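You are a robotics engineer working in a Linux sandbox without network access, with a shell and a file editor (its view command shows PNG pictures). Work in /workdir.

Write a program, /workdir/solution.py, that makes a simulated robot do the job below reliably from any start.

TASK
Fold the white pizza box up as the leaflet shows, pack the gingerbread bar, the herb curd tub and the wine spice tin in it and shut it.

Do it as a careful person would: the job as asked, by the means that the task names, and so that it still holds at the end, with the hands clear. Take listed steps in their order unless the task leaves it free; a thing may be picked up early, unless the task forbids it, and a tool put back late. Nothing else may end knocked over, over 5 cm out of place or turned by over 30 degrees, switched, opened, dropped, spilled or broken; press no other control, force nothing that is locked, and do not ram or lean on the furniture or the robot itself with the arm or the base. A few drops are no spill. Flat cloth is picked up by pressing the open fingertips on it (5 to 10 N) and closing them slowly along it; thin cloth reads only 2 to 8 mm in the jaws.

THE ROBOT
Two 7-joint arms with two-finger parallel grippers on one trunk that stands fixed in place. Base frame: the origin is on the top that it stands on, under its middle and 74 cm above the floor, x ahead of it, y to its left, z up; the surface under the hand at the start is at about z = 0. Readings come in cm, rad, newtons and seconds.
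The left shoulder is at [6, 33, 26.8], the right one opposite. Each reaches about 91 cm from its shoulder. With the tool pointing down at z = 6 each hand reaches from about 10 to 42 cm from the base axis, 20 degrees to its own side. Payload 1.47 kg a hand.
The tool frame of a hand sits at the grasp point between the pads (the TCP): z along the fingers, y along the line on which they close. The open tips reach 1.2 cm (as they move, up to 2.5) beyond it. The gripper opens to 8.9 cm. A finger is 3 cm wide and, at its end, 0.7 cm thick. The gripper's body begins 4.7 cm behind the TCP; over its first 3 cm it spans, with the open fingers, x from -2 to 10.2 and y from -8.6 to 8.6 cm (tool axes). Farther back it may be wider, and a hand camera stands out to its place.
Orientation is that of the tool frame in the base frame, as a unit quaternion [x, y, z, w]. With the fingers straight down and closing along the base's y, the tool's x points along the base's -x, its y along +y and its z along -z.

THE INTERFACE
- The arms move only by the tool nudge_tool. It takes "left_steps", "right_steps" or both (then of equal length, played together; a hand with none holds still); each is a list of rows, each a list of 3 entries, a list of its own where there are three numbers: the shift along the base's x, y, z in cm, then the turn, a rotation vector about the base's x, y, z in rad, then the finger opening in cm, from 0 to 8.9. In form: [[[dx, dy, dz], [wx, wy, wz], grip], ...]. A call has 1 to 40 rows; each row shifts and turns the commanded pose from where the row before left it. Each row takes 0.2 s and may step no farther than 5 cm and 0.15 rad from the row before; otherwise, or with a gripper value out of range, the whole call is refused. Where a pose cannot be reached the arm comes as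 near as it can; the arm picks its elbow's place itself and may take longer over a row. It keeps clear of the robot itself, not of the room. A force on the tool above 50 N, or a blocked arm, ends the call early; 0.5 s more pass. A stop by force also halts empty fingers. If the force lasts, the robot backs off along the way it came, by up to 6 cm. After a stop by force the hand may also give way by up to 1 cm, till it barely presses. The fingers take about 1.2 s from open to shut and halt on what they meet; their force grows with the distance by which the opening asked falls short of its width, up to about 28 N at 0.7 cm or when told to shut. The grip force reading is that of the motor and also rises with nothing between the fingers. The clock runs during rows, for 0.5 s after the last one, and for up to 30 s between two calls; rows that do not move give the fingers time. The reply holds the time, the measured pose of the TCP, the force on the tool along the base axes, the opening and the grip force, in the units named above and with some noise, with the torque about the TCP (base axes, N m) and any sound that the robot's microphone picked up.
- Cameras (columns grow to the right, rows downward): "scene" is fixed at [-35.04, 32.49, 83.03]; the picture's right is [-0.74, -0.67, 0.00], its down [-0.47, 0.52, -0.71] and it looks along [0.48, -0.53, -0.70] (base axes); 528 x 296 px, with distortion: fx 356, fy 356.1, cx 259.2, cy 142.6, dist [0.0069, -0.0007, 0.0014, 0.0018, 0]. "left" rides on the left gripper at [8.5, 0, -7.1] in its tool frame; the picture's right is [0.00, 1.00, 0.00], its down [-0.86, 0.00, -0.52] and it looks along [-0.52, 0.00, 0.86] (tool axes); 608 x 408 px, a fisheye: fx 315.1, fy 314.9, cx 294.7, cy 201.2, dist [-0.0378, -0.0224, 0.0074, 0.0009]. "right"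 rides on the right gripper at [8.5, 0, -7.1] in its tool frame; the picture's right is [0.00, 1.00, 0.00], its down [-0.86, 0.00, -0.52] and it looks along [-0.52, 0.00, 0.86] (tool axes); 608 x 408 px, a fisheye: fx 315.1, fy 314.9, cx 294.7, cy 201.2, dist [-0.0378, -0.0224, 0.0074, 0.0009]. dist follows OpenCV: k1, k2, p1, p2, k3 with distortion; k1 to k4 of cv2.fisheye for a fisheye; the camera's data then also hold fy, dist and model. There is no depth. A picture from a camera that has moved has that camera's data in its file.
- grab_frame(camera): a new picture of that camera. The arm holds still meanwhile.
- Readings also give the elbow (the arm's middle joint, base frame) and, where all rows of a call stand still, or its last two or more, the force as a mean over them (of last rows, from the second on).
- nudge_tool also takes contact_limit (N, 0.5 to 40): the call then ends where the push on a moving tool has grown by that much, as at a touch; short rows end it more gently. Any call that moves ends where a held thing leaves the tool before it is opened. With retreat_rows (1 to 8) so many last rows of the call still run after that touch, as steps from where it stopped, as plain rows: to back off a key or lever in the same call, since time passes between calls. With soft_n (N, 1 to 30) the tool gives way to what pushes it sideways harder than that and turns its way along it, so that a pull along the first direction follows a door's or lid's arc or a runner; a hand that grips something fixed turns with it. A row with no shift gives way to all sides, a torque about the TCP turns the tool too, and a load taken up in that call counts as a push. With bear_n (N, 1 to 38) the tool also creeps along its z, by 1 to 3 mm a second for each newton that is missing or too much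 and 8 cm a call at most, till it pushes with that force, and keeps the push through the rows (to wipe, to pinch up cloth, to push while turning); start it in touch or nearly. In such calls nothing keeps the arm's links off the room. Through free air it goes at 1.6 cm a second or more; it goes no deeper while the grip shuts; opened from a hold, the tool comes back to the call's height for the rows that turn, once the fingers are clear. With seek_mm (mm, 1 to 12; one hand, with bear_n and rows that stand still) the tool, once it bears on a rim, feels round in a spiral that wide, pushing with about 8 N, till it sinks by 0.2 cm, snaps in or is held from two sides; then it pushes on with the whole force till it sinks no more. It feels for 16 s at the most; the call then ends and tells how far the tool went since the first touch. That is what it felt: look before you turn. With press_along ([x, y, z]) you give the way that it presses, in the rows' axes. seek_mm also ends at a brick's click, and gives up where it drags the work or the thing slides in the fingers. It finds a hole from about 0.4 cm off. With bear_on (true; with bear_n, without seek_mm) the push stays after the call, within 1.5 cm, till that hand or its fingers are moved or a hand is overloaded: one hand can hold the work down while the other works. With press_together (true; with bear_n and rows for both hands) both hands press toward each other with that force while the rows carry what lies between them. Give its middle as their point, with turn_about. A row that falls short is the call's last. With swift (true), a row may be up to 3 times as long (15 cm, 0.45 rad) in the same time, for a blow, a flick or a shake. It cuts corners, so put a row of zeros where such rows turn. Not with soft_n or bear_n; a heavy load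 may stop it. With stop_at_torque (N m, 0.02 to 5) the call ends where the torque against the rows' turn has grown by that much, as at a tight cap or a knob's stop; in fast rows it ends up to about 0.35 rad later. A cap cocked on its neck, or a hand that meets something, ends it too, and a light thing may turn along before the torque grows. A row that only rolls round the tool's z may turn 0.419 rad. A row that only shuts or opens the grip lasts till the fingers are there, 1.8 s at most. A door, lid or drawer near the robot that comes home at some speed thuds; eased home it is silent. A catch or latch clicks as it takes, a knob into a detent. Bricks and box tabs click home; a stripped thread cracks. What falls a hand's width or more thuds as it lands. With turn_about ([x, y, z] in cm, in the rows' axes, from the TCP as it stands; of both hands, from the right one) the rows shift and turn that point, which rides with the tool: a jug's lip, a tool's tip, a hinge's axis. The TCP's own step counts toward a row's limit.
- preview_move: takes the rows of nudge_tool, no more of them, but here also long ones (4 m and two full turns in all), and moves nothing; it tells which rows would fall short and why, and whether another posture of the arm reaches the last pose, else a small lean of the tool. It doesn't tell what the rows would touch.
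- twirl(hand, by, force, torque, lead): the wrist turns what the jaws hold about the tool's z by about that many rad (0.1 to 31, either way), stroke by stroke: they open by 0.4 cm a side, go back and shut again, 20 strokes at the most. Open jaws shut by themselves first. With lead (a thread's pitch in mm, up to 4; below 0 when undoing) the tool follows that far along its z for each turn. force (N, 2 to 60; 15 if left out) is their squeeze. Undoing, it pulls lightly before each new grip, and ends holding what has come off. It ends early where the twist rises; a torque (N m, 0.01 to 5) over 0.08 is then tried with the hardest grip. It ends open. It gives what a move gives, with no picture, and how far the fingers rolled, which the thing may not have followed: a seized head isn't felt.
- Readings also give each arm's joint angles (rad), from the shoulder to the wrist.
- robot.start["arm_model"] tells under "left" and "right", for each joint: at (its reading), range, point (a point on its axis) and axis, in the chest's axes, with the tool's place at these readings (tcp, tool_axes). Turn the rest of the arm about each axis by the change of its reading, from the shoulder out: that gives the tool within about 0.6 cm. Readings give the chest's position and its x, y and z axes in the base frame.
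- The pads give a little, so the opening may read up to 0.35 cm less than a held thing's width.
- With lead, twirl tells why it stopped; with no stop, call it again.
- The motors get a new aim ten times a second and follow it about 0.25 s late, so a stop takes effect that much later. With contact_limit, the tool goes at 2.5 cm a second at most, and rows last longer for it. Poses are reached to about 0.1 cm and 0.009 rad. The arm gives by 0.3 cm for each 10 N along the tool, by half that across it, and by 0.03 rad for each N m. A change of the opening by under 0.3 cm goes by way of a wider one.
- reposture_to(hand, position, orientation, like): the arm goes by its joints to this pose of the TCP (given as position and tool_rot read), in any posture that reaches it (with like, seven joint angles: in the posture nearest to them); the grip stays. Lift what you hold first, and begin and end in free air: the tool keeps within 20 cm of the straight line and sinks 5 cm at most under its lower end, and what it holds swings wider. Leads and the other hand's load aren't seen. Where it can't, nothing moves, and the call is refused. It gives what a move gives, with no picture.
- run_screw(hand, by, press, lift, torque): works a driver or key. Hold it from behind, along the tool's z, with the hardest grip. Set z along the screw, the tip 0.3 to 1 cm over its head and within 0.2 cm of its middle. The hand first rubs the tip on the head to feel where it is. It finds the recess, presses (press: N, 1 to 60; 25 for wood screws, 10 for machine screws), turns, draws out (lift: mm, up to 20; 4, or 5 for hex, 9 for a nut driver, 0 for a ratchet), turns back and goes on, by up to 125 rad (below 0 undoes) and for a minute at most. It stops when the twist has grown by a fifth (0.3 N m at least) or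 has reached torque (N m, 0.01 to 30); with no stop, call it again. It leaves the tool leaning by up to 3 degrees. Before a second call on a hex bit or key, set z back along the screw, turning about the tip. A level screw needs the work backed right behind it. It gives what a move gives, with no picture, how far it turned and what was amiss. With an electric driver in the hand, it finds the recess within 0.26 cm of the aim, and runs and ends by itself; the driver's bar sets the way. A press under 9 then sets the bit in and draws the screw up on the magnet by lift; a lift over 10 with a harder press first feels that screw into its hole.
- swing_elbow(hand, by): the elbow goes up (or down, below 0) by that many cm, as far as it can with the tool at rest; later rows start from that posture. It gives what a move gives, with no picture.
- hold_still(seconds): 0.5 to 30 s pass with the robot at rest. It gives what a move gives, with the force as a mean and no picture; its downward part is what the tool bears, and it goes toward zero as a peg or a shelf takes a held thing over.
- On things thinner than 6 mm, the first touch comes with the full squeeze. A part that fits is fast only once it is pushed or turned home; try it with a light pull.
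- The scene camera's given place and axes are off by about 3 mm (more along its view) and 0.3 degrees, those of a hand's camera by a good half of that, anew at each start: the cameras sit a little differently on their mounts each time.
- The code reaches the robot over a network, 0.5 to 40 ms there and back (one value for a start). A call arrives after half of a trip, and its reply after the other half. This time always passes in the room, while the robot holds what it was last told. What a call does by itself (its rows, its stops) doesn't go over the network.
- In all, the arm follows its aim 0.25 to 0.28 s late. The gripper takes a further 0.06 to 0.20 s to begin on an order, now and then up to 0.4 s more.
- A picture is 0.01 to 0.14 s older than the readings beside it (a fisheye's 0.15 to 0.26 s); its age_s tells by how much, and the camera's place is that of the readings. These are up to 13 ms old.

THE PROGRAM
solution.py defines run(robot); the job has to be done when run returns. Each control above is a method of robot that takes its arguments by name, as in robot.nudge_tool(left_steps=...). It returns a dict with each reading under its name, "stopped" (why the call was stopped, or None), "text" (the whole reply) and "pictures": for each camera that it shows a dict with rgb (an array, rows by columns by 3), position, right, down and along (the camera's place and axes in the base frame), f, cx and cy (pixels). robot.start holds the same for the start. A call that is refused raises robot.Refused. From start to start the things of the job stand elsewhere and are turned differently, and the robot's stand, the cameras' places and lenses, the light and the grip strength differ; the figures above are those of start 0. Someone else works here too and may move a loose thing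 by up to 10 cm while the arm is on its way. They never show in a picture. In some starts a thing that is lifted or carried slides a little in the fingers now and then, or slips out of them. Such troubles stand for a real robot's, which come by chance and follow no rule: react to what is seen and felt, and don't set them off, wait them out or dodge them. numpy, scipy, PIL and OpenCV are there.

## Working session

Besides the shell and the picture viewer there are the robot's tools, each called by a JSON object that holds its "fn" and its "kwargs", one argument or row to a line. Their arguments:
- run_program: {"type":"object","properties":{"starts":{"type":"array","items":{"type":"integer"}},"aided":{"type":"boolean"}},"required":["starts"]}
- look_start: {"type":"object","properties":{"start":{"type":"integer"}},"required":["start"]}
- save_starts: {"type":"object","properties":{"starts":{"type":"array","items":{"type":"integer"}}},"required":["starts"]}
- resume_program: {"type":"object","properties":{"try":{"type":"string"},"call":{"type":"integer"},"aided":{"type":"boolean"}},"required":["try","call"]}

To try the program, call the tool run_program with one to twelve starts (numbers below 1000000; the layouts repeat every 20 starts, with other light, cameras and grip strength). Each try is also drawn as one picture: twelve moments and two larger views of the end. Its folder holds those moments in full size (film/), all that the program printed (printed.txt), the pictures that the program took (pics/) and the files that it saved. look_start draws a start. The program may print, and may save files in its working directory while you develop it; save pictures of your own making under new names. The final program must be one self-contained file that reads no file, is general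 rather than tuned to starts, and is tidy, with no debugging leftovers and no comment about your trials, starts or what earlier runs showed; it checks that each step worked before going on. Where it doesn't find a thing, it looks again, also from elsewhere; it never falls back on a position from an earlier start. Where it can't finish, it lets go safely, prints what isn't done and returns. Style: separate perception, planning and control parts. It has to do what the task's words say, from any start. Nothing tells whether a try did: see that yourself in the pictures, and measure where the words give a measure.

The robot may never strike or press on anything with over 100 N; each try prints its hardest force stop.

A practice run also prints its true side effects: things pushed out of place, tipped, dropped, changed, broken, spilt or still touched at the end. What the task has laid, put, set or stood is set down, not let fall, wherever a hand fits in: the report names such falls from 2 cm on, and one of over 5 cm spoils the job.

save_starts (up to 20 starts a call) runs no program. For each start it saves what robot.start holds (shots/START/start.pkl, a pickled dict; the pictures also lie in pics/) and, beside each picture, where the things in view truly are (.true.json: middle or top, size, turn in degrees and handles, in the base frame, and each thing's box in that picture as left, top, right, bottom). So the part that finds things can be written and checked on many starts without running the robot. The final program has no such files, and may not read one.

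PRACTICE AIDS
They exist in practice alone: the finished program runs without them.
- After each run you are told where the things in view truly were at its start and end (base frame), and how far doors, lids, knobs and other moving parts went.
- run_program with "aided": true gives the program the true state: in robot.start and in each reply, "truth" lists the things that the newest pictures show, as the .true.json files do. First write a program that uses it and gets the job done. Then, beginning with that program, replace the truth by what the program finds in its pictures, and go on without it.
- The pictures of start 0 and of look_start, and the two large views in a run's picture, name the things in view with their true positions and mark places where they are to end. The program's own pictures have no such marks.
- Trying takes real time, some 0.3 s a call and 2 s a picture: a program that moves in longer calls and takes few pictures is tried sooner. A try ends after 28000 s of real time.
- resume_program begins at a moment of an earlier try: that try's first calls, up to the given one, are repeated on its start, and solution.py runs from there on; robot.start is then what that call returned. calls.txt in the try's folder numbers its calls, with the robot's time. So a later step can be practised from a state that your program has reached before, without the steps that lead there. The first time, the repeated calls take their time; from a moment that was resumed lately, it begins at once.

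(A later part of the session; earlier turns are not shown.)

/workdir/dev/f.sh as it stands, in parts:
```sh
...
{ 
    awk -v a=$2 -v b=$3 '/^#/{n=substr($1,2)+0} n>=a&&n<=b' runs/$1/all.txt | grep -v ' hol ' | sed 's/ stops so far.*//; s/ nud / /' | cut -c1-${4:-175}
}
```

{"fn": "run_program", "kwargs": {
  "starts": [203,217,215,223,237,243],
  "aided": true
}}

```text
start 203: the program ran to its end; ended at 947 s after 464 calls; force stops 1, the hardest at 60 N; side effects: none; picture: runs/079_start203/film.png
truly, at the start (base frame, cm): white pizza box middle [15.5, 2.5, 0.2], turned 175.0 degrees; gingerbread bar middle [37.1, -32.1, 1.0], turned 88.0 degrees; white pizza box inside top [15.4, 2.3, 0.3], turned 175.0 degrees; herb curd tub middle [19.5, 32.9, 1.3], turned 161.0 degrees; wine spice tin middle [31.3, 21.9, 1.1], turned -53.0 degrees; leaflet middle [49.0, 5.0, 13.3], turned -87.0 degrees; white pizza box left back ear middle [25.0, -9.3, 0.2], turned to 0.0 degrees (shut 90.0, open 0.0); white pizza box left side middle [26.0, 1.6, 0.2], turned to 0.0 degrees (shut 90.0, open 0.0); white pizza box left lid wing middle [23.2, -20.1, 0.2], turned to 0.0 degrees (shut 90.0, open 0.0); white pizza box left front ear middle [26.9, 12.8, 0.2], turned to -0.0 degrees (shut 90.0, open 0.0); white pizza box back wall middle [14.5, -8.5, 0.2], turned to -0.0 degrees (shut 90.0, open 0.0); white pizza box inner wall middle [16.8, 19.0, 0.2], turned to 0.0 degrees (shut 90.0, open 0.0); white pizza box lid middle [13.7, -19.0, 0.2], turned to 0.0 degrees (shut 90.0, open 0.0); white pizza box wall top middle [16.6, 16.3, 0.2], turned to -0.0 degrees (shut 90.0, open 0.0); white pizza box front wall middle [16.4, 13.6, 0.2], turned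 to -0.0 degrees (shut 90.0, open 0.0)
truly, at the end (base frame, cm): white pizza box middle [26.6, -7.8, 0.2], turned 167.0 degrees; gingerbread bar middle [37.1, -32.1, 1.0], turned 88.0 degrees; white pizza box inside top [26.5, -7.9, 0.3], turned 167.0 degrees; herb curd tub middle [19.5, 32.9, 1.3], turned 161.0 degrees; wine spice tin middle [31.3, 21.9, 1.1], turned -53.0 degrees; white pizza box right front ear middle [19.4, 5.0, 2.4], turned to 30.9 degrees (shut 90.0, open 0.0); white pizza box right side middle [16.4, -5.4, 1.1], turned to 22.0 degrees (shut 90.0, open 0.0); white pizza box right back ear middle [15.5, -14.1, 3.5], turned to 82.4 degrees (shut 90.0, open 0.0); white pizza box left lid wing middle [31.0, -31.3, 0.2], turned to 0.0 degrees (shut 90.0, open 0.0); white pizza box inner wall middle [29.3, 4.0, 1.8], turned to 116.7 degrees (shut 90.0, open 0.0); white pizza box left back ear middle [33.8, -18.3, 3.5], turned to 82.3 degrees (shut 90.0, open 0.0); white pizza box lid middle [21.7, -28.8, 0.2], turned to -0.0 degrees (shut 90.0, open 0.0); white pizza box lid flap middle [19.5, -38.7, 0.2], turned to 0.0 degrees (shut 90.0, open 0.0); white pizza box front wall middle [29.0, 3.0, 0.2], turned to 0.1 degrees (shut 90.0, open 0.0); white pizza box left front ear middle [38.6, 0.6, 2.4], turned to 30.9 degrees (shut 90.0, open 0.0); white pizza box back wall middle [24.1, -18.5, 0.2], turned to 0.0 degrees (shut 90.0, open 0.0)
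truly, parts that move: white pizza box left back ear turns from 90 (shut) to 0 (open) degrees: 0 at the start, -78.9 to 162 on the way, 82.3 at the end; white pizza box left side turns from 90 (shut) to 0 (open) degrees: 0 at the start, 0 to 161.2 on the way, 22 at the end; white pizza box left lid wing turns from 90 (shut) to 0 (open) degrees: 0 at the start, 0 to 0 on the way, 0 at the end; white pizza box left front ear turns from 90 (shut) to 0 (open) degrees: -0 at the start, -78.8 to 160 on the way, 30.9 at the end; white pizza box back wall turns from 90 (shut) to 0 (open) degrees: -0 at the start, -0.2 to 3.6 on the way, 0 at the end; white pizza box inner wall turns from 90 (shut) to 0 (open) degrees: 0 at the start, 0 to 139.4 on the way, 116.7 at the end; white pizza box lid turns from 90 (shut) to 0 (open) degrees: 0 at the start, -0.4 to 0.1 on the way, -0 at the end; white pizza box wall top turns from 90 (shut) to 0 (open) degrees: -0 at the start, -0 to 54.9 on the way, 29.2 at the end
Could not roll the front wall into its slots, as stopped in row 20 (left hand): the force on the tool passed its limit at 60 N (the readings are from after the stop); the commanded pose is now the measured one.
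Stopped, as rolling the front wall does not succeed. Not done: rolling the front wall, folding the back wall, folding the flap, folding the left wing, folding the right wing, packing the gingerbread bar, packing the herb curd tub, packing the wine spice tin, tucking the lid in, pressing the lid shut.

start 217: the program ran to its end; ended at 597 s after 322 calls; force stops 0; side effects: none; picture: runs/079_start217/film.png
truly, at the start (base frame, cm): white pizza box middle [21.7, 3.0, 0.2], turned 161.0 degrees; gingerbread bar middle [20.9, -34.7, 1.0], turned -160.0 degrees; white pizza box inside top [21.6, 2.9, 0.3], turned 161.0 degrees; herb curd tub middle [20.2, 30.1, 1.3], turned -141.0 degrees; wine spice tin middle [36.3, 32.5, 1.1], turned 21.0 degrees; leaflet middle [47.4, -6.3, 13.3], turned -92.0 degrees; white pizza box left side middle [31.7, -0.3, 0.2], turned to 0.0 degrees (shut 90.0, open 0.0); white pizza box left back ear middle [28.1, -10.8, 0.2], turned to 0.0 degrees (shut 90.0, open 0.0); white pizza box left front ear middle [35.3, 10.3, 0.2], turned to -0.0 degrees (shut 90.0, open 0.0); white pizza box back wall middle [18.1, -7.4, 0.2], turned to -0.0 degrees (shut 90.0, open 0.0); white pizza box left lid wing middle [23.7, -20.8, 0.2], turned to 0.0 degrees (shut 90.0, open 0.0); white pizza box front wall middle [25.2, 13.5, 0.2], turned to -0.0 degrees (shut 90.0, open 0.0); white pizza box wall top middle [26.1, 16.1, 0.2], turned to -0.0 degrees (shut 90.0, open 0.0); white pizza box inner wall middle [27.0, 18.7, 0.2], turned to 0.0 degrees (shut 90.0, open 0.0); white pizza box lid middle [14.7, -17.4, 0.2], turned to 0.0 degrees (shut 90.0, open 0.0); white pizza box right side middle [11.6, 6.4, 0.2],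 turned to 0.0 degrees (shut 90.0, open 0.0)
truly, at the end (base frame, cm): white pizza box middle [24.4, -0.2, 0.2], turned 179.0 degrees; gingerbread bar middle [30.0, -44.0, 1.0], turned 180.0 degrees; white pizza box inside top [24.4, -0.4, 0.3], turned 179.0 degrees; herb curd tub middle [20.2, 30.1, 1.3], turned -141.0 degrees; wine spice tin middle [36.3, 32.5, 1.1], turned 21.0 degrees; white pizza box wall top middle [24.5, 8.1, 5.0], turned to 84.1 degrees (shut 90.0, open 0.0); white pizza box right side middle [16.2, -0.1, 2.6], turned to 89.9 degrees (shut 90.0, open 0.0); white pizza box inner wall middle [24.5, 7.8, 2.7], turned to 95.0 degrees (shut 90.0, open 0.0); white pizza box right back ear middle [18.8, -8.8, 2.6], turned to 82.9 degrees (shut 90.0, open 0.0); white pizza box front wall middle [24.5, 8.5, 2.6], turned to 89.4 degrees (shut 90.0, open 0.0); white pizza box left side middle [32.5, -0.3, 2.6], turned to 89.9 degrees (shut 90.0, open 0.0); white pizza box left back ear middle [29.8, -8.9, 2.6], turned to 82.7 degrees (shut 90.0, open 0.0); white pizza box lid flap middle [24.1, -31.9, 0.2], turned to 0.0 degrees (shut 90.0, open 0.0); white pizza box back wall middle [24.3, -11.3, 0.2], turned to 0.0 degrees (shut 90.0, open 0.0); white pizza box left lid wing middle [33.7, -22.2, 0.2], turned to 0.0 degrees (shut 90.0, open 0.0); leaflet middle [47.4, -6.3, 13.3], turned -92.0 degrees
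truly, parts that move: white pizza box left side turns from 90 (shut) to 0 (open) degrees: 0 at the start, 0 to 161 on the way, 89.9 at the end; white pizza box left back ear turns from 90 (shut) to 0 (open) degrees: 0 at the start, -78.4 to 161.7 on the way, 82.7 at the end; white pizza box left front ear turns from 90 (shut) to 0 (open) degrees: -0 at the start, -78.4 to 163.1 on the way, 89.6 at the end; white pizza box back wall turns from 90 (shut) to 0 (open) degrees: -0 at the start, -0.1 to 0.5 on the way, 0 at the end; white pizza box left lid wing turns from 90 (shut) to 0 (open) degrees: 0 at the start, 0 to 0 on the way, 0 at the end; white pizza box front wall turns from 90 (shut) to 0 (open) degrees: -0 at the start, -0 to 90.5 on the way, 89.4 at the end; white pizza box wall top turns from 90 (shut) to 0 (open) degrees: -0 at the start, -0 to 97.2 on the way, 84.1 at the end; white pizza box inner wall turns from 90 (shut) to 0 (open) degrees: 0 at the start, 0 to 108.9 on the way, 95 at the end

start 215: the program ran to its end; ended at 927 s after 482 calls; force stops 0; side effects: none; picture: runs/079_start215/film.png
truly, at the start (base frame, cm): white pizza box middle [12.1, -15.9, 0.2], turned -177.0 degrees; gingerbread bar middle [24.2, -55.0, 1.0], turned 142.0 degrees; white pizza box inside top [12.1, -16.1, 0.3], turned -177.0 degrees; herb curd tub middle [24.0, 20.5, 1.3], turned 103.0 degrees; wine spice tin middle [23.3, 12.0, 1.1], turned -163.0 degrees; leaflet middle [42.8, -24.2, 13.3], turned -85.0 degrees; white pizza box left front ear middle [22.0, -4.1, 0.2], turned to -0.0 degrees (shut 90.0, open 0.0); white pizza box left side middle [22.6, -15.3, 0.2], turned to 0.0 degrees (shut 90.0, open 0.0); white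 pizza box left lid wing middle [22.9, -37.2, 0.2], turned to 0.0 degrees (shut 90.0, open 0.0); white pizza box lid flap middle [13.9, -47.5, 0.2], turned to 0.0 degrees (shut 90.0, open 0.0); white pizza box left back ear middle [23.2, -26.3, 0.2], turned to 0.0 degrees (shut 90.0, open 0.0); white pizza box lid middle [13.3, -37.5, 0.2], turned to 0.0 degrees (shut 90.0, open 0.0); white pizza box front wall middle [11.4, -4.8, 0.2], turned to -0.0 degrees (shut 90.0, open 0.0); white pizza box wall top middle [11.3, -2.1, 0.2], turned to -0.0 degrees (shut 90.0, open 0.0); white pizza box inner wall middle [11.1, 0.6, 0.2], turned to 0.0 degrees (shut 90.0, open 0.0)
truly, at the end (base frame, cm): white pizza box middle [27.5, 3.9, 0.2], turned 135.0 degrees; white pizza box inside top [27.4, 3.8, 0.3], turned 135.0 degrees; herb curd tub middle [52.1, 16.1, 1.3], turned 147.0 degrees; wine spice tin middle [48.1, 24.0, 1.1], turned -178.0 degrees; leaflet middle [42.9, -24.3, 13.3], turned -85.0 degrees; white pizza box left lid wing middle [18.6, -18.4, 0.2], turned to 0.0 degrees (shut 90.0, open 0.0); white pizza box right side middle [21.8, 9.7, 2.6], turned to 90.2 degrees (shut 90.0, open 0.0); white pizza box wall top middle [33.4, 9.8, 5.0], turned to 81.6 degrees (shut 90.0, open 0.0); white pizza box right back ear middle [17.5, 1.7, 2.5], turned to 82.6 degrees (shut 90.0, open 0.0); white pizza box left back ear middle [25.2, -6.1, 2.5], turned to 82.3 degrees (shut 90.0, open 0.0); white pizza box lid middle [12.1, -11.4, 0.2], turned to -0.0 degrees (shut 90.0, open 0.0); white pizza box inner wall middle [33.1, 9.5, 2.7], turned to 97.4 degrees (shut 90.0, open 0.0); white pizza box front wall middle [33.7, 10.0, 2.6], turned to 89.5 degrees (shut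 90.0, open 0.0); white pizza box lid flap middle [5.0, -18.5, 0.2], turned to 0.0 degrees (shut 90.0, open 0.0); white pizza box left side middle [33.2, -1.9, 2.6], turned to 90.2 degrees (shut 90.0, open 0.0); white pizza box back wall middle [19.6, -3.9, 0.2], turned to 0.0 degrees (shut 90.0, open 0.0)
truly, parts that move: white pizza box left front ear turns from 90 (shut) to 0 (open) degrees: -0 at the start, -78.8 to 161.3 on the way, 89.6 at the end; white pizza box left side turns from 90 (shut) to 0 (open) degrees: 0 at the start, 0 to 161.3 on the way, 90.2 at the end; white pizza box left lid wing turns from 90 (shut) to 0 (open) degrees: 0 at the start, 0 to 0 on the way, 0 at the end; white pizza box lid flap turns from 90 (shut) to 0 (open) degrees: 0 at the start, 0 to 0 on the way, 0 at the end; white pizza box left back ear turns from 90 (shut) to 0 (open) degrees: 0 at the start, -78.9 to 161.1 on the way, 82.3 at the end; white pizza box lid turns from 90 (shut) to 0 (open) degrees: 0 at the start, -0.5 to 0.1 on the way, -0 at the end; white pizza box front wall turns from 90 (shut) to 0 (open) degrees: -0 at the start, -0.1 to 90.6 on the way, 89.5 at the end; white pizza box wall top turns from 90 (shut) to 0 (open) degrees: -0 at the start, -0.2 to 97.3 on the way, 81.6 at the end

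start 223: the program ran to its end; ended at 604 s after 331 calls; force stops 0; side effects: none; picture: runs/079_start223/film.png
truly, at the start (base frame, cm): white pizza box middle [15.5, 2.5, 0.2], turned 175.0 degrees; gingerbread bar middle [37.1, -32.1, 1.0], turned 88.0 degrees; white pizza box inside top [15.4, 2.4, 0.3], turned 175.0 degrees; herb curd tub middle [19.5, 32.9, 1.3], turned 161.0 degrees; wine spice tin middle [31.3, 21.9, 1.1], turned -53.0 degrees; leaflet middle [49.0, 5.1, 13.3], turned -87.0 degrees; white pizza box left back ear middle [25.1, -9.3, 0.2], turned to 0.0 degrees (shut 90.0, open 0.0); white pizza box left side middle [26.0, 1.6, 0.2], turned to 0.0 degrees (shut 90.0, open 0.0); white pizza box left front ear middle [26.9, 12.9, 0.2], turned to -0.0 degrees (shut 90.0, open 0.0); white pizza box inner wall middle [16.8, 19.0, 0.2], turned to 0.0 degrees (shut 90.0, open 0.0); white pizza box left lid wing middle [23.2, -20.1, 0.2], turned to 0.0 degrees (shut 90.0, open 0.0); white pizza box wall top middle [16.6, 16.3, 0.2], turned to -0.0 degrees (shut 90.0, open 0.0); white pizza box front wall middle [16.4, 13.6, 0.2], turned to -0.0 degrees (shut 90.0, open 0.0)
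truly, at the end (base frame, cm): white pizza box middle [26.3, -4.3, 0.2], turned 164.0 degrees; gingerbread bar middle [37.1, -32.1, 1.0], turned 88.0 degrees; white pizza box inside top [26.3, -4.5, 0.3], turned 164.0 degrees; herb curd tub middle [19.5, 32.9, 1.3], turned 161.0 degrees; wine spice tin middle [38.0, 41.9, 1.1], turned -23.0 degrees; white pizza box wall top middle [28.6, 3.7, 5.0], turned to 81.7 degrees (shut 90.0, open 0.0); white pizza box right side middle [18.5, -2.1, 2.6], turned to 90.1 degrees (shut 90.0, open 0.0); white pizza box inner wall middle [28.5, 3.3, 2.7], turned to 97.3 degrees (shut 90.0, open 0.0); white pizza box front wall middle [28.7, 4.0, 2.6], turned to 89.5 degrees (shut 90.0, open 0.0); white pizza box left lid wing middle [29.4, -28.1, 0.2], turned to 0.0 degrees (shut 90.0, open 0.0); white pizza box right back ear middle [18.7, -11.1, 2.5], turned to 82.8 degrees (shut 90.0, open 0.0); white pizza box lid middle [20.3, -25.1, 0.2], turned to -0.0 degrees (shut 90.0, open 0.0); white pizza box lid flap middle [17.5, -34.8, 0.2], turned to 0.0 degrees (shut 90.0, open 0.0); white pizza box left back ear middle [29.2, -14.2, 2.5], turned to 82.0 degrees (shut 90.0, open 0.0); white pizza box left side middle [34.1, -6.6, 2.6], turned to 90.1 degrees (shut 90.0, open 0.0); white pizza box back wall middle [23.2, -15.0, 0.2], turned to 0.0 degrees (shut 90.0, open 0.0)
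truly, parts that move: white pizza box left back ear turns from 90 (shut) to 0 (open) degrees: 0 at the start, -78.1 to 160.2 on the way, 82 at the end; white pizza box left side turns from 90 (shut) to 0 (open) degrees: 0 at the start, 0 to 160.9 on the way, 90.1 at the end; white pizza box left front ear turns from 90 (shut) to 0 (open) degrees: -0 at the start, -78.1 to 163.2 on the way, 89.6 at the end; white pizza box inner wall turns from 90 (shut) to 0 (open) degrees: 0 at the start, 0 to 109 on the way, 97.3 at the end; white pizza box left lid wing turns from 90 (shut) to 0 (open) degrees: 0 at the start, 0 to 0 on the way, 0 at the end; white pizza box wall top turns from 90 (shut) to 0 (open) degrees: -0 at the start, -0 to 97.1 on the way, 81.7 at the end; white pizza box front wall turns from 90 (shut) to 0 (open) degrees: -0 at the start, -0.1 to 90.5 on the way, 89.5 at the end; white pizza box right front ear turns from 90 (shut) to 0 (open) degrees: -0 at the start, -78.9 to 163 on the way, 89.6 at the end

start 237: the program ran to its end; ended at 670 s after 371 calls; force stops 0; side effects: none; picture: runs/079_start237/film.png
truly, at the start (base frame, cm): white pizza box middle [21.7, 3.0, 0.2], turned 161.0 degrees; gingerbread bar middle [20.9, -34.7, 1.0], turned -160.0 degrees; white pizza box inside top [21.6, 2.9, 0.3], turned 161.0 degrees; herb curd tub middle [20.2, 30.1, 1.3], turned -141.0 degrees; wine spice tin middle [36.3, 32.5, 1.1], turned 21.0 degrees; leaflet middle [47.4, -6.3, 13.3], turned -92.0 degrees; white pizza box left side middle [31.7, -0.3, 0.2], turned to 0.0 degrees (shut 90.0, open 0.0); white pizza box left back ear middle [28.1, -10.8, 0.2], turned to 0.0 degrees (shut 90.0, open 0.0); white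 pizza box left front ear middle [35.3, 10.3, 0.2], turned to -0.0 degrees (shut 90.0, open 0.0); white pizza box back wall middle [18.1, -7.4, 0.2], turned to -0.0 degrees (shut 90.0, open 0.0); white pizza box front wall middle [25.2, 13.5, 0.2], turned to -0.0 degrees (shut 90.0, open 0.0); white pizza box left lid wing middle [23.7, -20.8, 0.2], turned to 0.0 degrees (shut 90.0, open 0.0); white pizza box wall top middle [26.1, 16.1, 0.2], turned to -0.0 degrees (shut 90.0, open 0.0); white pizza box inner wall middle [27.0, 18.7, 0.2], turned to 0.0 degrees (shut 90.0, open 0.0); white pizza box lid middle [14.7, -17.4, 0.2], turned to 0.0 degrees (shut 90.0, open 0.0); white pizza box right side middle [11.6, 6.4, 0.2], turned to 0.0 degrees (shut 90.0, open 0.0)
truly, at the end (base frame, cm): white pizza box middle [25.3, 11.6, 0.2], turned 150.0 degrees; gingerbread bar middle [29.8, -43.9, 1.0], turned -180.0 degrees; white pizza box inside top [25.2, 11.4, 0.3], turned 150.0 degrees; herb curd tub middle [20.2, 30.1, 1.3], turned -141.0 degrees; wine spice tin middle [36.3, 32.5, 1.1], turned 21.0 degrees; leaflet middle [47.4, -6.3, 13.3], turned -92.0 degrees; white pizza box left back ear middle [25.7, 1.3, 2.6], turned to 81.1 degrees (shut 90.0, open 0.0); white pizza box wall top middle [29.4, 18.8, 5.0], turned to 81.2 degrees (shut 90.0, open 0.0); white pizza box left lid wing middle [22.7, -12.2, 0.2], turned to 0.0 degrees (shut 90.0, open 0.0); white pizza box lid middle [14.6, -7.2, 0.2], turned to -0.0 degrees (shut 90.0, open 0.0); white pizza box left side middle [32.3, 7.5, 2.6], turned to 89.9 degrees (shut 90.0, open 0.0); white pizza box inner wall middle [29.2, 18.5, 2.7], turned to 97.8 degrees (shut 90.0, open 0.0); white pizza box right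 back ear middle [16.1, 6.6, 2.6], turned to 80.1 degrees (shut 90.0, open 0.0); white pizza box front wall middle [29.6, 19.1, 2.6], turned to 89.5 degrees (shut 90.0, open 0.0); white pizza box back wall middle [19.8, 1.9, 0.2], turned to 0.0 degrees (shut 90.0, open 0.0)
truly, parts that move: white pizza box left side turns from 90 (shut) to 0 (open) degrees: 0 at the start, 0 to 161.3 on the way, 89.9 at the end; white pizza box left back ear turns from 90 (shut) to 0 (open) degrees: 0 at the start, -78.8 to 159.4 on the way, 81.1 at the end; white pizza box left front ear turns from 90 (shut) to 0 (open) degrees: -0 at the start, -78.9 to 162.6 on the way, 89.6 at the end; white pizza box back wall turns from 90 (shut) to 0 (open) degrees: -0 at the start, -0.3 to 0.5 on the way, 0 at the end; white pizza box front wall turns from 90 (shut) to 0 (open) degrees: -0 at the start, -0 to 90.5 on the way, 89.5 at the end; white pizza box left lid wing turns from 90 (shut) to 0 (open) degrees: 0 at the start, 0 to 0 on the way, 0 at the end; white pizza box wall top turns from 90 (shut) to 0 (open) degrees: -0 at the start, -0 to 97 on the way, 81.2 at the end; white pizza box inner wall turns from 90 (shut) to 0 (open) degrees: 0 at the start, 0 to 108.8 on the way, 97.8 at the end
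Could not go on with the search there, as an arm could not reach its pose.

start 243: the program ran to its end; ended at 589 s after 313 calls; force stops 0; side effects: none; picture: runs/079_start243/film.png
truly, at the start (base frame, cm): white pizza box middle [15.5, 2.5, 0.2], turned 175.0 degrees; gingerbread bar middle [37.1, -32.1, 1.0], turned 88.0 degrees; white pizza box inside top [15.4, 2.4, 0.3], turned 175.0 degrees; herb curd tub middle [19.5, 32.9, 1.3], turned 161.0 degrees; wine spice tin middle [31.3, 21.9, 1.1], turned -53.0 degrees; leaflet middle [49.0, 5.1, 13.3], turned -87.0 degrees; white pizza box left back ear middle [25.1, -9.3, 0.2], turned to 0.0 degrees (shut 90.0, open 0.0); white pizza box left side middle [26.0, 1.6, 0.2], turned to 0.0 degrees (shut 90.0, open 0.0); white pizza box left lid wing middle [23.2, -20.1, 0.2], turned to 0.0 degrees (shut 90.0, open 0.0); white pizza box left front ear middle [26.9, 12.9, 0.2], turned to -0.0 degrees (shut 90.0, open 0.0); white pizza box back wall middle [14.5, -8.5, 0.2], turned to -0.0 degrees (shut 90.0, open 0.0); white pizza box inner wall middle [16.8, 19.0, 0.2], turned to 0.0 degrees (shut 90.0, open 0.0); white pizza box wall top middle [16.6, 16.3, 0.2], turned to -0.0 degrees (shut 90.0, open 0.0); white pizza box lid middle [13.7, -19.0, 0.2], turned to 0.0 degrees (shut 90.0, open 0.0); white pizza box front wall middle [16.4, 13.6, 0.2], turned to -0.0 degrees (shut 90.0, open 0.0); white pizza box lid flap middle [12.8, -29.1, 0.2], turned to 0.0 degrees (shut 90.0, open 0.0)
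truly, at the end (base frame, cm): white pizza box middle [26.5, -4.3, 0.2], turned 164.0 degrees; gingerbread bar middle [37.1, -32.1, 1.0], turned 88.0 degrees; white pizza box inside top [26.4, -4.5, 0.3], turned 164.0 degrees; herb curd tub middle [19.5, 32.9, 1.3], turned 161.0 degrees; wine spice tin middle [31.3, 21.9, 1.1], turned -53.0 degrees; white pizza box wall top middle [28.8, 3.7, 5.0], turned to 82.3 degrees (shut 90.0, open 0.0); white pizza box right side middle [18.6, -2.0, 2.6], turned to 89.9 degrees (shut 90.0, open 0.0); white pizza box inner wall middle [28.7, 3.3, 2.7], turned to 96.8 degrees (shut 90.0, open 0.0); white pizza box front wall middle [28.9, 4.0, 2.6], turned to 89.5 degrees (shut 90.0, open 0.0); white pizza box left lid wing middle [29.5, -28.1, 0.2], turned to 0.0 degrees (shut 90.0, open 0.0); white pizza box right back ear middle [18.8, -11.1, 2.6], turned to 83.8 degrees (shut 90.0, open 0.0); white pizza box lid middle [20.4, -25.1, 0.2], turned to -0.0 degrees (shut 90.0, open 0.0); white pizza box lid flap middle [17.6, -34.8, 0.2], turned to 0.0 degrees (shut 90.0, open 0.0); white pizza box left back ear middle [29.3, -14.2, 2.6], turned to 82.0 degrees (shut 90.0, open 0.0); white pizza box left side middle [34.3, -6.6, 2.6], turned to 89.9 degrees (shut 90.0, open 0.0); leaflet middle [49.0, 5.1, 13.3], turned -87.0 degrees
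truly, parts that move: white pizza box left back ear turns from 90 (shut) to 0 (open) degrees: 0 at the start, -78.9 to 160.8 on the way, 82 at the end; white pizza box left side turns from 90 (shut) to 0 (open) degrees: 0 at the start, 0 to 161.2 on the way, 89.9 at the end; white pizza box left lid wing turns from 90 (shut) to 0 (open) degrees: 0 at the start, 0 to 0 on the way, 0 at the end; white pizza box left front ear turns from 90 (shut) to 0 (open) degrees: -0 at the start, -78.9 to 160.4 on the way, 89.6 at the end; white pizza box back wall turns from 90 (shut) to 0 (open) degrees: -0 at the start, -0.1 to 0.6 on the way, 0 at the end; white pizza box inner wall turns from 90 (shut) to 0 (open) degrees: 0 at the start, 0 to 108.7 on the way, 96.8 at the end; white pizza box wall top turns from 90 (shut) to 0 (open) degrees: -0 at the start, -0 to 96.3 on the way, 82.3 at the end; white pizza box lid turns from 90 (shut) to 0 (open) degrees: 0 at the start, -0.6 to 0 on the way, -0 at the end
```

```bash
cd /workdir; grep -n "==" runs/079_start203/all.txt | sed -n '8,30p' | cut -c1-230; grep "==" runs/079_start243/all.txt | tail -4 | cut -c1-230
```

```text
183:>>> == fold in the right back ear t413
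200:>>> == lift the front wall t450
223:>>> == roll the front wall into its slots t492
249:>>> == roll the front wall into its slots t551
278:>>> == roll the front wall into its slots t615
300:>>> == roll the front wall into its slots t663
329:>>> == roll the front wall into its slots t734
357:>>> == roll the front wall into its slots t805
386:>>> == roll the front wall into its slots t877
>>> == fold in the left back ear t400
>>> == fold in the right back ear t439
>>> == lift the front wall t481
>>> == roll the front wall into its slots t527
```

```bash
cd /workdir; sed -n 215,300p runs/079_start203/all.txt | grep -v ' hol ' | sed 's/ stops so far.*//; s/ nud / /' | cut -c1-200; echo; n=$(grep -n "== roll the front" runs/079_start243/all.txt | head -1 | cut -d: -f1); sed -n "$((n-6)),$((n+26))p" runs/079_start243/all.txt | grep -v ' hol ' | sed 's/ stops so far.*//; s/ nud / /' | cut -c1-200; grep -n "def note\|def line\|def log" -A22 dev/debug.py | head -60
```

```text
#253 481 L(4.46 -13.96 4.51) w5.21 F(1 -8 6) R(3.49 -0.01 0.26) w0.02 F(1 7 23) d(0.0 0.3 -0) WT=18 IW=37 LS=87 LFE=82 LBE=83 RS=89 RFE=82 RBE=83 
#254 482 L(4.36 -17.45 8.30) w5.04 F(0 -0 1) R(3.49 -0.02 0.26) w0.02 F(2 7 23) d(0.0 0.3 -0) WT=3 IW=13 LS=87 LFE=82 LBE=83 RS=89 RFE=82 RBE=83 
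#255 484 R(3.53 0.13 8.28) w0.02 F(0 -1 -0) d(0.0 0.3 -0) WT=3 IW=13 LS=87 LFE=82 LBE=83 RS=89 RFE=82 RBE=83 
#256 487 rep R(-3.47 26.83 32.27) w0.02 F(-0 1 -1) q[-0.8 -0.8 -0.1  2.5  0.5  2.  -2.3] d(0.0 0.3 -0)  
#257 489 rep L(10.01 -3.90 34.28) w5.04 F(1 1 -1) q[ 1.3 -0.9  0.   2.5 -0.2  1.1  1.5] d(0.0 0.3 -0)  
#258 491 L(9.89 -3.86 34.07) w0.00 F(-0 1 0) d(0.0 0.3 -0) LFE=82 LBE=83 RS=89 RFE=82 RBE=83 
>>>   saw [ 26.1  -3.8 165.2] FW=2(0) WT=8(3?) IW=6(13?)
>>> == roll the front wall into its slots t492
>>>   cast L:FrontRoll R:Press c1.5 
#263 496 rep L(4.44 -22.04 7.22) w0.00 F(-0 0 0) q[ 0.5 -0.4 -0.   2.9  0.2  0.8  1.6] d(0.0 0.3 -0)  
#264 500 rep R(-2.05 7.46 8.40) w0.02 F(1 -0 -0) q[ 0.6 -0.3  0.   2.7  0.3  0.9  0.7] d(0.0 0.3 -0)  
#269 506 R(-0.01 7.58 1.22) w0.02 F(-1 -0 0) d(0.0 0.3 -0) WT=3 IW=13 LS=87 LFE=82 LBE=83 RS=89 RFE=82 RBE=83 
#270 508 R(0.01 7.58 0.61) w0.02 F(4 3 17) d(0.0 0.3 -0) WT=3 IW=13 LS=87 LFE=82 LBE=83 RS=89 RFE=82 RBE=83 
#271 510 R(-0.06 7.61 0.60) w0.02 F(7 -5 24) d(0.0 0.3 -0) WT=3 IW=13 LS=87 LFE=82 LBE=83 RS=89 RFE=82 RBE=83 
#272 512 R(-0.10 7.65 0.59) w0.02 F(9 -7 29) d(-0.1 0.4 -0) WT=3 IW=13 LS=87 LFE=82 LBE=83 RS=89 RFE=82 RBE=83 
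#273 515 L(4.35 -22.04 0.24) w0.00 F(0 -1 3) R(-0.17 7.69 0.57) w0.02 F(7 -4 30) d(-0.1 0.5 -0) WT=3 IW=13 LS=87 LFE=82 LBE=83 RS=89 RFE=82 RBE=83 
#274 522 L(0.99 -7.95 6.96) w0.00 F(1 -1 2) R(-0.27 7.78 0.58) w0.02 F(5 -2 30) d(-0.2 0.6 -0) FW=68 WT=18 IW=67 LS=85 LFE=86 LBE=83 RS=86 RFE=87 RBE=83 
#275 525 L(0.92 -7.77 5.20) w0.00 F(2 -4 13) R(-0.28 7.79 0.58) w0.02 F(4 -1 29) d(-0.2 0.6 -0) FW=64 WT=18 IW=99 LS=87 LFE=87 LBE=83 RS=87 RFE=87 RBE=83 
#276 530 L(0.94 -4.24 0.45) w0.00 F(-1 5 2) R(-0.29 7.80 0.58) w0.02 F(5 -1 29) d(-0.2 0.6 -0) FW=90 WT=21 IW=133 LS=89 LFE=90 LBE=83 RS=89 RFE=90 RBE=83 
#277 532 L(0.86 -4.90 0.44) w0.00 F(-2 12 -1) R(-0.33 7.61 0.58) w0.02 F(5 -5 28) d(-0.3 0.3 -0) FW=91 WT=30 IW=132 LS=89 LFE=90 LBE=83 RS=89 RFE=90 RBE=83 
#278 533 L(0.75 -5.56 0.49) w0.00 F(-3 15 0) R(-0.35 7.39 0.60) w0.02 F(3 -8 27) d(-0.4 0.1 -0) FW=91 WT=39 IW=129 LS=89 LFE=90 LBE=83 RS=89 RFE=90 RBE=83 
#279 535 L(0.73 -6.08 0.49) w0.00 F(-3 16 0) R(-0.36 7.34 0.60) w0.02 F(3 -10 24) d(-0.4 0.1 -1) FW=91 WT=50 IW=126 LS=90 LFE=90 LBE=83 RS=90 RFE=90 RBE=83 
#280 536 L(0.74 -6.42 0.48) w0.00 F(-3 20 0) R(-0.39 7.21 0.62) w0.02 F(4 -12 23) d(-0.5 -0.1 -1) FW=91 WT=55 IW=124 LS=90 LFE=90 LBE=83 RS=90 RFE=90 RBE=83 
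#281 540 L(0.02 -8.25 6.99) w0.00 F(1 0 -0) R(-0.42 7.43 0.58) w0.02 F(1 -7 26) d(-0.4 0.1 -0) FW=52 WT=26 IW=76 LS=90 LFE=87 LBE=83 RS=90 RFE=87 RBE=83 
#282 542 L(-0.00 -8.18 5.12) w0.00 F(4 -1 12) R(-0.44 7.46 0.58) w0.02 F(2 -8 25) d(-0.4 0.1 -0) FW=46 WT=29 IW=95 LS=90 LFE=88 LBE=83 RS=90 RFE=88 RBE=83 
#283 543 L(1.00 -8.26 8.01) w0.00 F(0 -0 -0) R(-0.44 7.48 0.58) w0.02 F(2 -7 25) d(-0.5 0.2 -0) FW=46 WT=26 IW=76 LS=90 LFE=87 LBE=83 RS=90 RFE=87 RBE=83 
#284 545 R(-2.19 7.59 8.32) w0.02 F(0 -0 0) d(-0.3 0.5 -0) FW=46 WT=26 IW=75 LS=90 LFE=87 LBE=83 RS=90 RFE=87 RBE=83 
#285 547 rep L(6.89 -5.04 35.18) w0.00 F(0 -0 1) q[ 1.1 -1.   0.   2.5  0.1  1.   1.1] d(-0.3 0.5 -0)  
#286 550 rep R(-7.90 25.70 34.59) w0.02 F(0 -1 0) q[-0.4 -0.5  0.   2.2  0.3  2.   2.8] d(-0.3 0.5 -0)  
>>>   saw [ 26.4  -4.2 164.8] FW=37(46) WT=57(26) IW=48(75)
>>> NOT felt right
>>> == roll the front wall into its slots t551
>>>   cast L:FrontRoll R:Press c1.3 
#291 558 rep L(4.45 -20.12 7.21) w0.00 F(0 0 1) q[ 0.6 -0.4 -0.   2.8  0.2  0.8  1.7] d(0.0 0.2 0)  
#292 561 rep R(-2.01 7.52 8.37) w0.02 F(0 0 -0) q[ 0.6 -0.3  0.   2.7  0.3  0.9  0.7] d(0.0 0.2 0)  
#297 566 R(-0.04 7.31 1.25) w0.02 F(0 0 -0) d(0.0 0.2 0) FW=46 WT=26 IW=75 LS=90 LFE=87 LBE=83 RS=90 RFE=87 RBE=83 
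#298 569 R(-0.02 7.54 0.62) w0.02 F(3 4 18) d(-0.1 0.2 0) FW=46 WT=26 IW=75 LS=90 LFE=87 LBE=83 RS=90 RFE=87 RBE=83 
#299 571 R(-0.13 7.63 0.61) w0.02 F(4 -6 21) d(-0.1 0.3 0) FW=46 WT=26 IW=75 LS=90 LFE=87 LBE=83 RS=90 RFE=87 RBE=83 
#300 573 R(-0.15 7.65 0.59) w0.02 F(8 -2 34) d(-0.1 0.3 0) FW=46 WT=26 IW=75 LS=90 LFE=87 LBE=83 RS=90 RFE=87 RBE=83 
#301 574 R(-0.14 7.65 0.59) w0.02 F(6 -6 29) d(-0.2 0.4 0) FW=46 WT=26 IW=75 LS=90 LFE=87 LBE=83 RS=90 RFE=87 RBE=83 
#302 577 L(4.38 -20.20 0.26) w0.00 F(-1 -0 1) R(-0.20 7.68 0.59) w0.02 F(6 -4 29) d(-0.2 0.4 0) FW=46 WT=26 IW=75 LS=90 LFE=87 LBE=83 RS=90 RFE=87 RBE=83 
#303 583 L(0.92 -9.41 5.41) w0.00 F(1 -1 2) R(-0.26 7.72 0.57) w0.02 F(5 -4 29) d(-0.2 0.5 0) FW=79 WT=26 IW=75 LS=90 LFE=89 LBE=83 RS=90 RFE=89 RBE=83 
#304 586 L(0.98 -7.64 5.50) w0.00 F(5 -2 16) R(-0.27 7.74 0.57) w0.02 F(5 -3 29) d(-0.2 0.5 0) FW=82 WT=44 IW=76 LS=90 LFE=89 LBE=83 RS=90 RFE=89 RBE=83 
#305 591 L(0.97 -4.67 0.53) w0.00 F(0 -0 1) R(-0.28 7.75 0.57) w0.02 F(4 -3 28) d(-0.2 0.5 0) FW=52 WT=26 IW=76 LS=90 LFE=88 LBE=83 RS=90 RFE=88 RBE=83 
#306 593 L(1.01 -5.58 0.45) w0.00 F(-1 0 -1) R(-0.29 7.76 0.57) w0.02 F(4 -2 28) d(-0.2 0.5 0) FW=51 WT=26 IW=76 LS=90 LFE=87 LBE=83 RS=90 RFE=88 RBE=83 
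#307 594 L(0.95 -6.39 0.45) w0.00 F(-1 0 -0) R(-0.29 7.76 0.57) w0.02 F(3 -3 29) d(-0.2 0.5 0) FW=45 WT=25 IW=75 LS=90 LFE=87 LBE=83 RS=90 RFE=87 RBE=83 
#308 596 L(0.91 -6.86 0.47) w0.00 F(-1 -0 0) R(-0.30 7.75 0.57) w0.02 F(2 -3 30) d(-0.2 0.5 0) FW=42 WT=24 IW=73 LS=90 LFE=87 LBE=83 RS=90 RFE=87 RBE=83 
#309 597 L(0.90 -7.17 0.64) w0.00 F(0 5 2) R(-0.30 7.75 0.57) w0.02 F(3 -3 29) d(-0.2 0.5 0) FW=35 WT=24 IW=72 LS=90 LFE=86 LBE=83 RS=90 RFE=86 RBE=83 
#310 599 L(0.88 -7.61 0.63) w0.00 F(2 4 4) R(-0.30 7.75 0.57) w0.02 F(2 -2 28) d(-0.2 0.5 0) FW=21 WT=24 IW=72 LS=90 LFE=84 LBE=83 RS=90 RFE=83 RBE=83 
#311 600 L(0.82 -8.36 0.60) w0.00 F(1 2 2) R(-0.31 7.75 0.57) w0.02 F(3 -3 29) d(-0.3 0.4 0) FW=11 WT=24 IW=72 LS=90 LFE=82 LBE=83 RS=89 RFE=76 RBE=83 
#312 604 L(-0.14 -8.25 7.01) w0.00 F(0 1 0) R(-0.31 7.76 0.57) w0.02 F(3 -2 28) d(-0.3 0.4 0) FW=25 WT=24 IW=72 LS=89 LFE=82 LBE=83 RS=87 RFE=77 RBE=83 
#313 606 L(-0.07 -8.21 4.81) w0.00 F(-1 -0 0) R(-0.32 7.76 0.57) w0.02 F(3 -3 28) d(-0.3 0.4 0) FW=25 WT=24 IW=72 LS=89 LFE=82 LBE=83 RS=87 RFE=77 RBE=83 
#314 607 L(1.00 -8.07 7.87) w0.00 F(-1 0 1) R(-0.32 7.76 0.57) w0.02 F(3 -2 29) d(-0.3 0.4 0) FW=25 WT=24 IW=72 LS=89 LFE=82 LBE=83 RS=87 RFE=77 RBE=83 
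#315 609 R(-2.24 7.52 8.51) w0.02 F(1 0 0) d(-0.2 0.8 0) FW=25 WT=24 IW=72 LS=89 LFE=82 LBE=83 RS=87 RFE=77 RBE=83 
#316 611 rep L(10.66 -3.76 34.62) w0.00 F(-0 0 -1) q[ 1.3 -1.   0.   2.6 -0.2  1.   1.5] d(-0.2 0.8 0)  
#317 614 rep R(-8.00 25.60 34.62) w0.02 F(-0 0 -0) q[-0.4 -0.5  0.   2.1  0.3  2.   2.8] d(-0.2 0.8 0)  
>>>   saw [ 26.5  -4.7 164.8] FW=15(25) WT=43(24) IW=63(72)
>>> NOT felt right
>>> == roll the front wall into its slots t615
>>>   cast L:FrontRoll R:Press c1.3 
#322 622 rep L(4.41 -20.15 7.24) w0.00 F(1 0 1) q[ 0.5 -0.4 -0.   2.8  0.2  0.8  1.7] d(0.0 0.3 0)  
#323 625 rep R(-2.01 7.48 8.40) w0.02 F(0 0 1) q[ 0.6 -0.3  0.   2.7  0.3  0.9  0.7] d(0.0 0.3 0)  
#328 630 R(-0.11 7.54 1.30) w0.02 F(-1 -1 -0) d(0.0 0.3 0) FW=25 WT=24 IW=72 LS=89 LFE=82 LBE=83 RS=87 RFE=77 RBE=83 
#329 632 R(-0.01 7.68 0.61) w0.02 F(4 2 18) d(0.0 0.3 0) FW=25 WT=24 IW=72 LS=89 LFE=82 LBE=83 RS=87 RFE=77 RBE=83 
#330 634 R(-0.04 7.69 0.59) w0.02 F(7 -2 26) d(-0.1 0.3 0) FW=25 WT=24 IW=72 LS=89 LFE=82 LBE=83 RS=87 RFE=77 RBE=83 
#331 636 R(-0.07 7.73 0.60) w0.02 F(8 -4 29) d(-0.1 0.3 0) FW=25 WT=24 IW=72 LS=89 LFE=82 LBE=83 RS=87 RFE=77 RBE=83 
#332 639 L(4.45 -20.14 0.28) w0.00 F(-0 -0 0) R(-0.13 7.77 0.59) w0.02 F(6 -5 29) d(-0.1 0.4 0) FW=25 WT=24 IW=72 LS=89 LFE=82 LBE=83 RS=87 RFE=77 RBE=83 
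#333 645 L(1.02 -9.47 5.37) w0.00 F(-0 -3 -1) R(-0.18 7.82 0.64) w0.02 F(5 -2 32) d(-0.2 0.4 0) FW=89 WT=24 IW=72 BW=4 LS=86 LFE=90 LBE=83 RS=83 RFE=90 RBE=83 
#334 648 L(1.11 -8.25 4.82) w0.00 F(2 -10 2) R(-0.25 8.03 0.59) w0.02 F(2 2 31) d(-0.2 0.7 1) FW=105 WT=21 IW=57 LS=69 LFE=152 LBE=83 RS=69 RFE=152 RBE=83 
#335 653 L(1.26 -4.80 3.46) w0.00 F(1 -2 8) R(-0.36 8.52 0.64) w0.02 F(-0 2 4) d(-0.1 1.7 2) FW=137 WT=22 IW=60 LS=11 LFE=89 LBE=82 RS=11 RFE=89 RBE=83
>>> STOP stopped in row 20 (left hand): the force on the tool passed its limit at 60 N (the readings are from after the
>>> !! Could not roll the front wall into its slots, as stopped in row 20 (left hand): the force on the tool passed its limit at 60 N (the readings are from after the stop); the commanded pose is now 
#336 655 L(1.35 -5.13 9.89) w0.00 F(0 -1 -0) R(-0.34 8.51 0.63) w0.02 F(0 1 4) d(0.0 1.8 2) FW=98 WT=22 IW=60 LS=17 LFE=52 LBE=82 RS=17 RFE=52 RBE=83
#337 657 R(-2.01 8.49 7.33) w0.02 F(-0 0 0) d(0.0 1.8 2) FW=91 WT=22 IW=60 LS=17 LFE=46 LBE=82 RS=17 RFE=46 RBE=83
#338 659 rep L(10.62 -3.75 34.60) w0.00 F(1 -0 -0) q[ 1.3 -1.   0.   2.6 -0.2  1.   1.5] d(0.0 1.8 2) 
#339 662 rep R(-7.96 25.61 34.66) w0.02 F(-0 1 1) q[-0.4 -0.5  0.   2.1  0.3  2.   2.8] d(0.0 1.8 2) 
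>>>   saw [ 26.2  -6.1 167.2] moved [-0.3 -1.4  2.5] err [0.2 0.3 0.2] FW=86(89) WT=52(22) IW=35(60) RS=92(17) RFE=86(44)
>>> NOT felt right
>>> == roll the front wall into its slots t663

#276 520 R(3.50 -0.05 8.21) w0.00 F(0 1 0) d(-0.3 -0.1 -0) WT=4 IW=17 LS=87 LFE=82 LBE=82 RS=88 RFE=83 RBE=84 
#277 523 rep R(-3.49 26.86 32.26) w0.00 F(0 -0 0) q[-0.8 -0.8 -0.1  2.5  0.5  2.  -2.3] d(-0.3 -0.1 -0)  
#278 525 rep L(9.99 -3.89 34.27) w5.01 F(-0 0 0) q[ 1.3 -0.9  0.   2.5 -0.2  1.1  1.5] d(-0.3 -0.1 -0)  
#279 526 L(9.91 -3.85 34.09) w0.01 F(-0 -0 0) d(-0.3 -0.1 -0) LFE=82 LBE=82 RS=88 RFE=83 RBE=84 
>>>   saw [ 26.   -4.1 165. ] FW=2(0) WT=11(4?) IW=10(17?)
>>> == roll the front wall into its slots t527
>>>   cast L:FrontRoll R:Press c1.5 
#284 532 rep L(4.48 -22.02 7.22) w0.01 F(1 -0 -0) q[ 0.5 -0.4 -0.   2.8  0.2  0.8  1.6] d(0.0 0.0 0)  
#285 536 rep R(-2.10 7.45 8.43) w0.00 F(-1 -1 0) q[ 0.6 -0.3  0.   2.7  0.3  0.9  0.7] d(0.0 0.0 0)  
#290 541 R(-0.00 7.53 1.18) w0.00 F(1 1 -0) d(0.0 0.0 0) WT=4 IW=17 LS=87 LFE=82 LBE=82 RS=88 RFE=83 RBE=84 
#291 544 R(0.14 7.67 0.62) w0.00 F(4 3 18) d(0.0 0.0 0) WT=4 IW=17 LS=87 LFE=82 LBE=82 RS=88 RFE=83 RBE=84 
#292 546 R(0.10 7.70 0.60) w0.00 F(9 -5 26) d(-0.1 -0.0 0) WT=4 IW=17 LS=87 LBE=82 RS=88 RFE=83 RBE=84 
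#293 547 R(0.07 7.72 0.60) w0.00 F(8 -4 27) d(-0.1 0.1 0) WT=4 IW=17 LS=87 LBE=82 RS=88 RFE=83 RBE=84 
#294 548 R(0.02 7.73 0.57) w0.00 F(9 -3 32) d(-0.1 0.1 0) WT=4 IW=17 LS=87 LBE=82 RS=88 RFE=83 RBE=84 
#295 552 L(4.51 -22.02 0.30) w0.01 F(0 -1 1) R(-0.03 7.75 0.57) w0.00 F(7 -3 32) d(-0.2 0.0 0) WT=4 IW=17 LS=87 LFE=82 LBE=82 RS=88 RFE=83 RBE=84 
#296 559 L(1.03 -7.86 6.86) w0.01 F(1 -3 2) R(-0.09 7.85 0.57) w0.00 F(4 -2 33) d(-0.2 0.1 0) FW=91 WT=17 IW=37 LS=86 LFE=91 LBE=82 RS=86 RFE=90 RBE=84 
#297 562 L(0.78 -7.40 5.58) w0.01 F(4 1 15) R(-0.10 7.84 0.57) w0.00 F(4 -2 32) d(-0.2 0.1 0) FW=91 WT=39 IW=51 LS=86 LFE=92 LBE=82 RS=86 RFE=91 RBE=84 
#298 567 L(1.06 -4.49 0.29) w0.01 F(0 3 2) R(-0.11 7.85 0.57) w0.00 F(4 -1 31) d(-0.2 0.1 0) FW=89 WT=96 IW=62 LS=90 LFE=90 LBE=82 RS=90 RFE=90 RBE=84 
#299 568 L(0.96 -5.12 0.46) w0.01 F(-1 9 0) R(-0.13 7.72 0.58) w0.00 F(5 -3 31) d(-0.4 -0.0 0) FW=89 WT=85 IW=80 LS=90 LFE=90 LBE=82 RS=90 RFE=90 RBE=84 
#300 570 L(0.93 -5.79 0.52) w0.01 F(-0 10 2) R(-0.15 7.66 0.58) w0.00 F(3 -4 29) d(-0.4 -0.0 0) FW=89 WT=73 IW=99 LS=90 LFE=90 LBE=82 RS=90 RFE=90 RBE=84 
#301 572 L(0.92 -6.49 0.54) w0.01 F(1 11 -0) R(-0.16 7.61 0.59) w0.00 F(3 -6 30) d(-0.5 -0.1 -1) FW=90 WT=71 IW=109 LS=90 LFE=90 LBE=82 RS=90 RFE=90 RBE=84 
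#302 573 L(0.91 -6.59 0.55) w0.01 F(-2 16 1) R(-0.21 7.53 0.58) w0.00 F(4 -6 28) d(-0.5 -0.1 -1) FW=90 WT=72 IW=108 LS=90 LFE=90 LBE=82 RS=90 RFE=90 RBE=84 
#303 574 L(0.79 -6.94 0.56) w0.01 F(-3 22 0) R(-0.27 7.25 0.57) w0.00 F(4 -12 24) d(-0.6 -0.6 -1) FW=90 WT=72 IW=108 LS=90 LFE=90 LBE=82 RS=90 RFE=90 RBE=84 
#304 578 L(0.04 -8.24 6.94) w0.01 F(-1 -0 0) R(-0.28 7.44 0.59) w0.00 F(1 -8 27) d(-0.6 -0.4 -1) FW=90 WT=74 IW=105 LS=90 LFE=90 LBE=82 RS=90 RFE=90 RBE=84 
#305 580 L(-0.08 -8.16 5.13) w0.01 F(3 -1 10) R(-0.29 7.47 0.59) w0.00 F(0 -8 27) d(-0.6 -0.4 -1) FW=90 WT=82 IW=97 LS=90 LFE=90 LBE=82 RS=90 RFE=90 RBE=84 heard: click, click
#306 581 L(0.87 -8.25 8.06) w0.01 F(1 0 0) R(-0.29 7.48 0.59) w0.00 F(2 -8 27) d(-0.6 -0.4 -1) FW=90 WT=82 IW=97 LS=90 LFE=90 LBE=82 RS=90 RFE=90 RBE=84 
#307 583 R(-1.95 7.56 8.54) w0.00 F(-1 0 -0) d(-0.5 0.1 -1) FW=90 WT=82 IW=97 LS=90 LFE=90 LBE=82 RS=90 RFE=90 RBE=84 
#308 585 rep L(6.98 -5.07 35.17) w0.01 F(1 0 1) q[ 1.1 -0.9  0.   2.5  0.   1.   1.1] d(-0.5 0.1 -1)  
#309 588 rep R(-7.97 25.63 34.64) w0.00 F(-0 -0 -0) q[-0.4 -0.5  0.   2.2  0.3  2.   2.8] d(-0.5 0.1 -1)  
>>>   saw [ 26.3  -4.4 164. ] FW=90(90) WT=82(82) IW=97(97)
7:def log(*a):
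8-    _bi.print('#%d'%SPY.n,*a,file=_log,flush=True); _bi.print('>>>',*a,file=_all,flush=True)
9-def print(*a): _bi.print(*a); log('!!',*a)
10-def _ab(n): return ''.join(w[0] for w in n.split()).upper()+('d' if n=='lid' else '')
11-class Spy:
12-    def __init__(s,robot):
13-        s.r=robot; s.n=N0; s.T={}; s.fresh=[]; s.start=dict(robot.start); s.Refused=robot.Refused; s.job=None; s.grabs=0; s.still=set(); s.note(robot.start)
14:    def note(s,r):
15-        if 'truth' in r:
16-            s.fresh=[]
17-            for t in r['truth']:
18-                n=t['name'].replace('white pizza box ','').replace('white pizza box','box').replace('lid wing','wing').replace('lid flap','flap')
19-                if n=='leaflet' and n in s.T and length(np.subtract(t['centre'],s.T[n]['centre']))>.15: log('LEAFLET',t['centre'])
20-                s.T[n]=t; s.fresh.append(n)
21-    def angles(s): return ' '.join('%s=%.0f'%(_ab(n),s.T[n]['now']) for n in PANELS if n in s.fresh and abs(s.T[n].get('now',0))>.9)
22-    def place(s,n='box'): return vec(*s.T[n]['centre'][:2],s.T[n]['yaw'])
23-    def __getattr__(s,name):
24-        def call(**k):
25-            try: r=getattr(s.r,name)(**k)
26-            except s.Refused as e:
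27-                s.n+=COUNT_REFUSED; log('REFUSED',name,str(e)[:160]); raise
28-            s.n+=1; o=''
29-            if name=='grab_frame': s.grabs+=1; r['pictures'][k['camera']]['grab']=s.grabs
30-            elif name!='hold_still': s.still=set()
31-            s.note(r); s.still|=set(s.fresh)
32-            if name!='grab_frame':
33-                box=s.job.world.box; F=box.frame if box is not None else np.eye(4)
34-                for h in HANDS:
35-                    if h+'_steps' in k or k.get('hand')==h or length(np.array(r[h+'_ft_force']))>3:
36-                        P=np.linalg.inv(F)@pose(Rotation.from_quat(r[h+'_tool_rot']).as_matrix(),r[h+'_position']); w=r[h+'_width']
```

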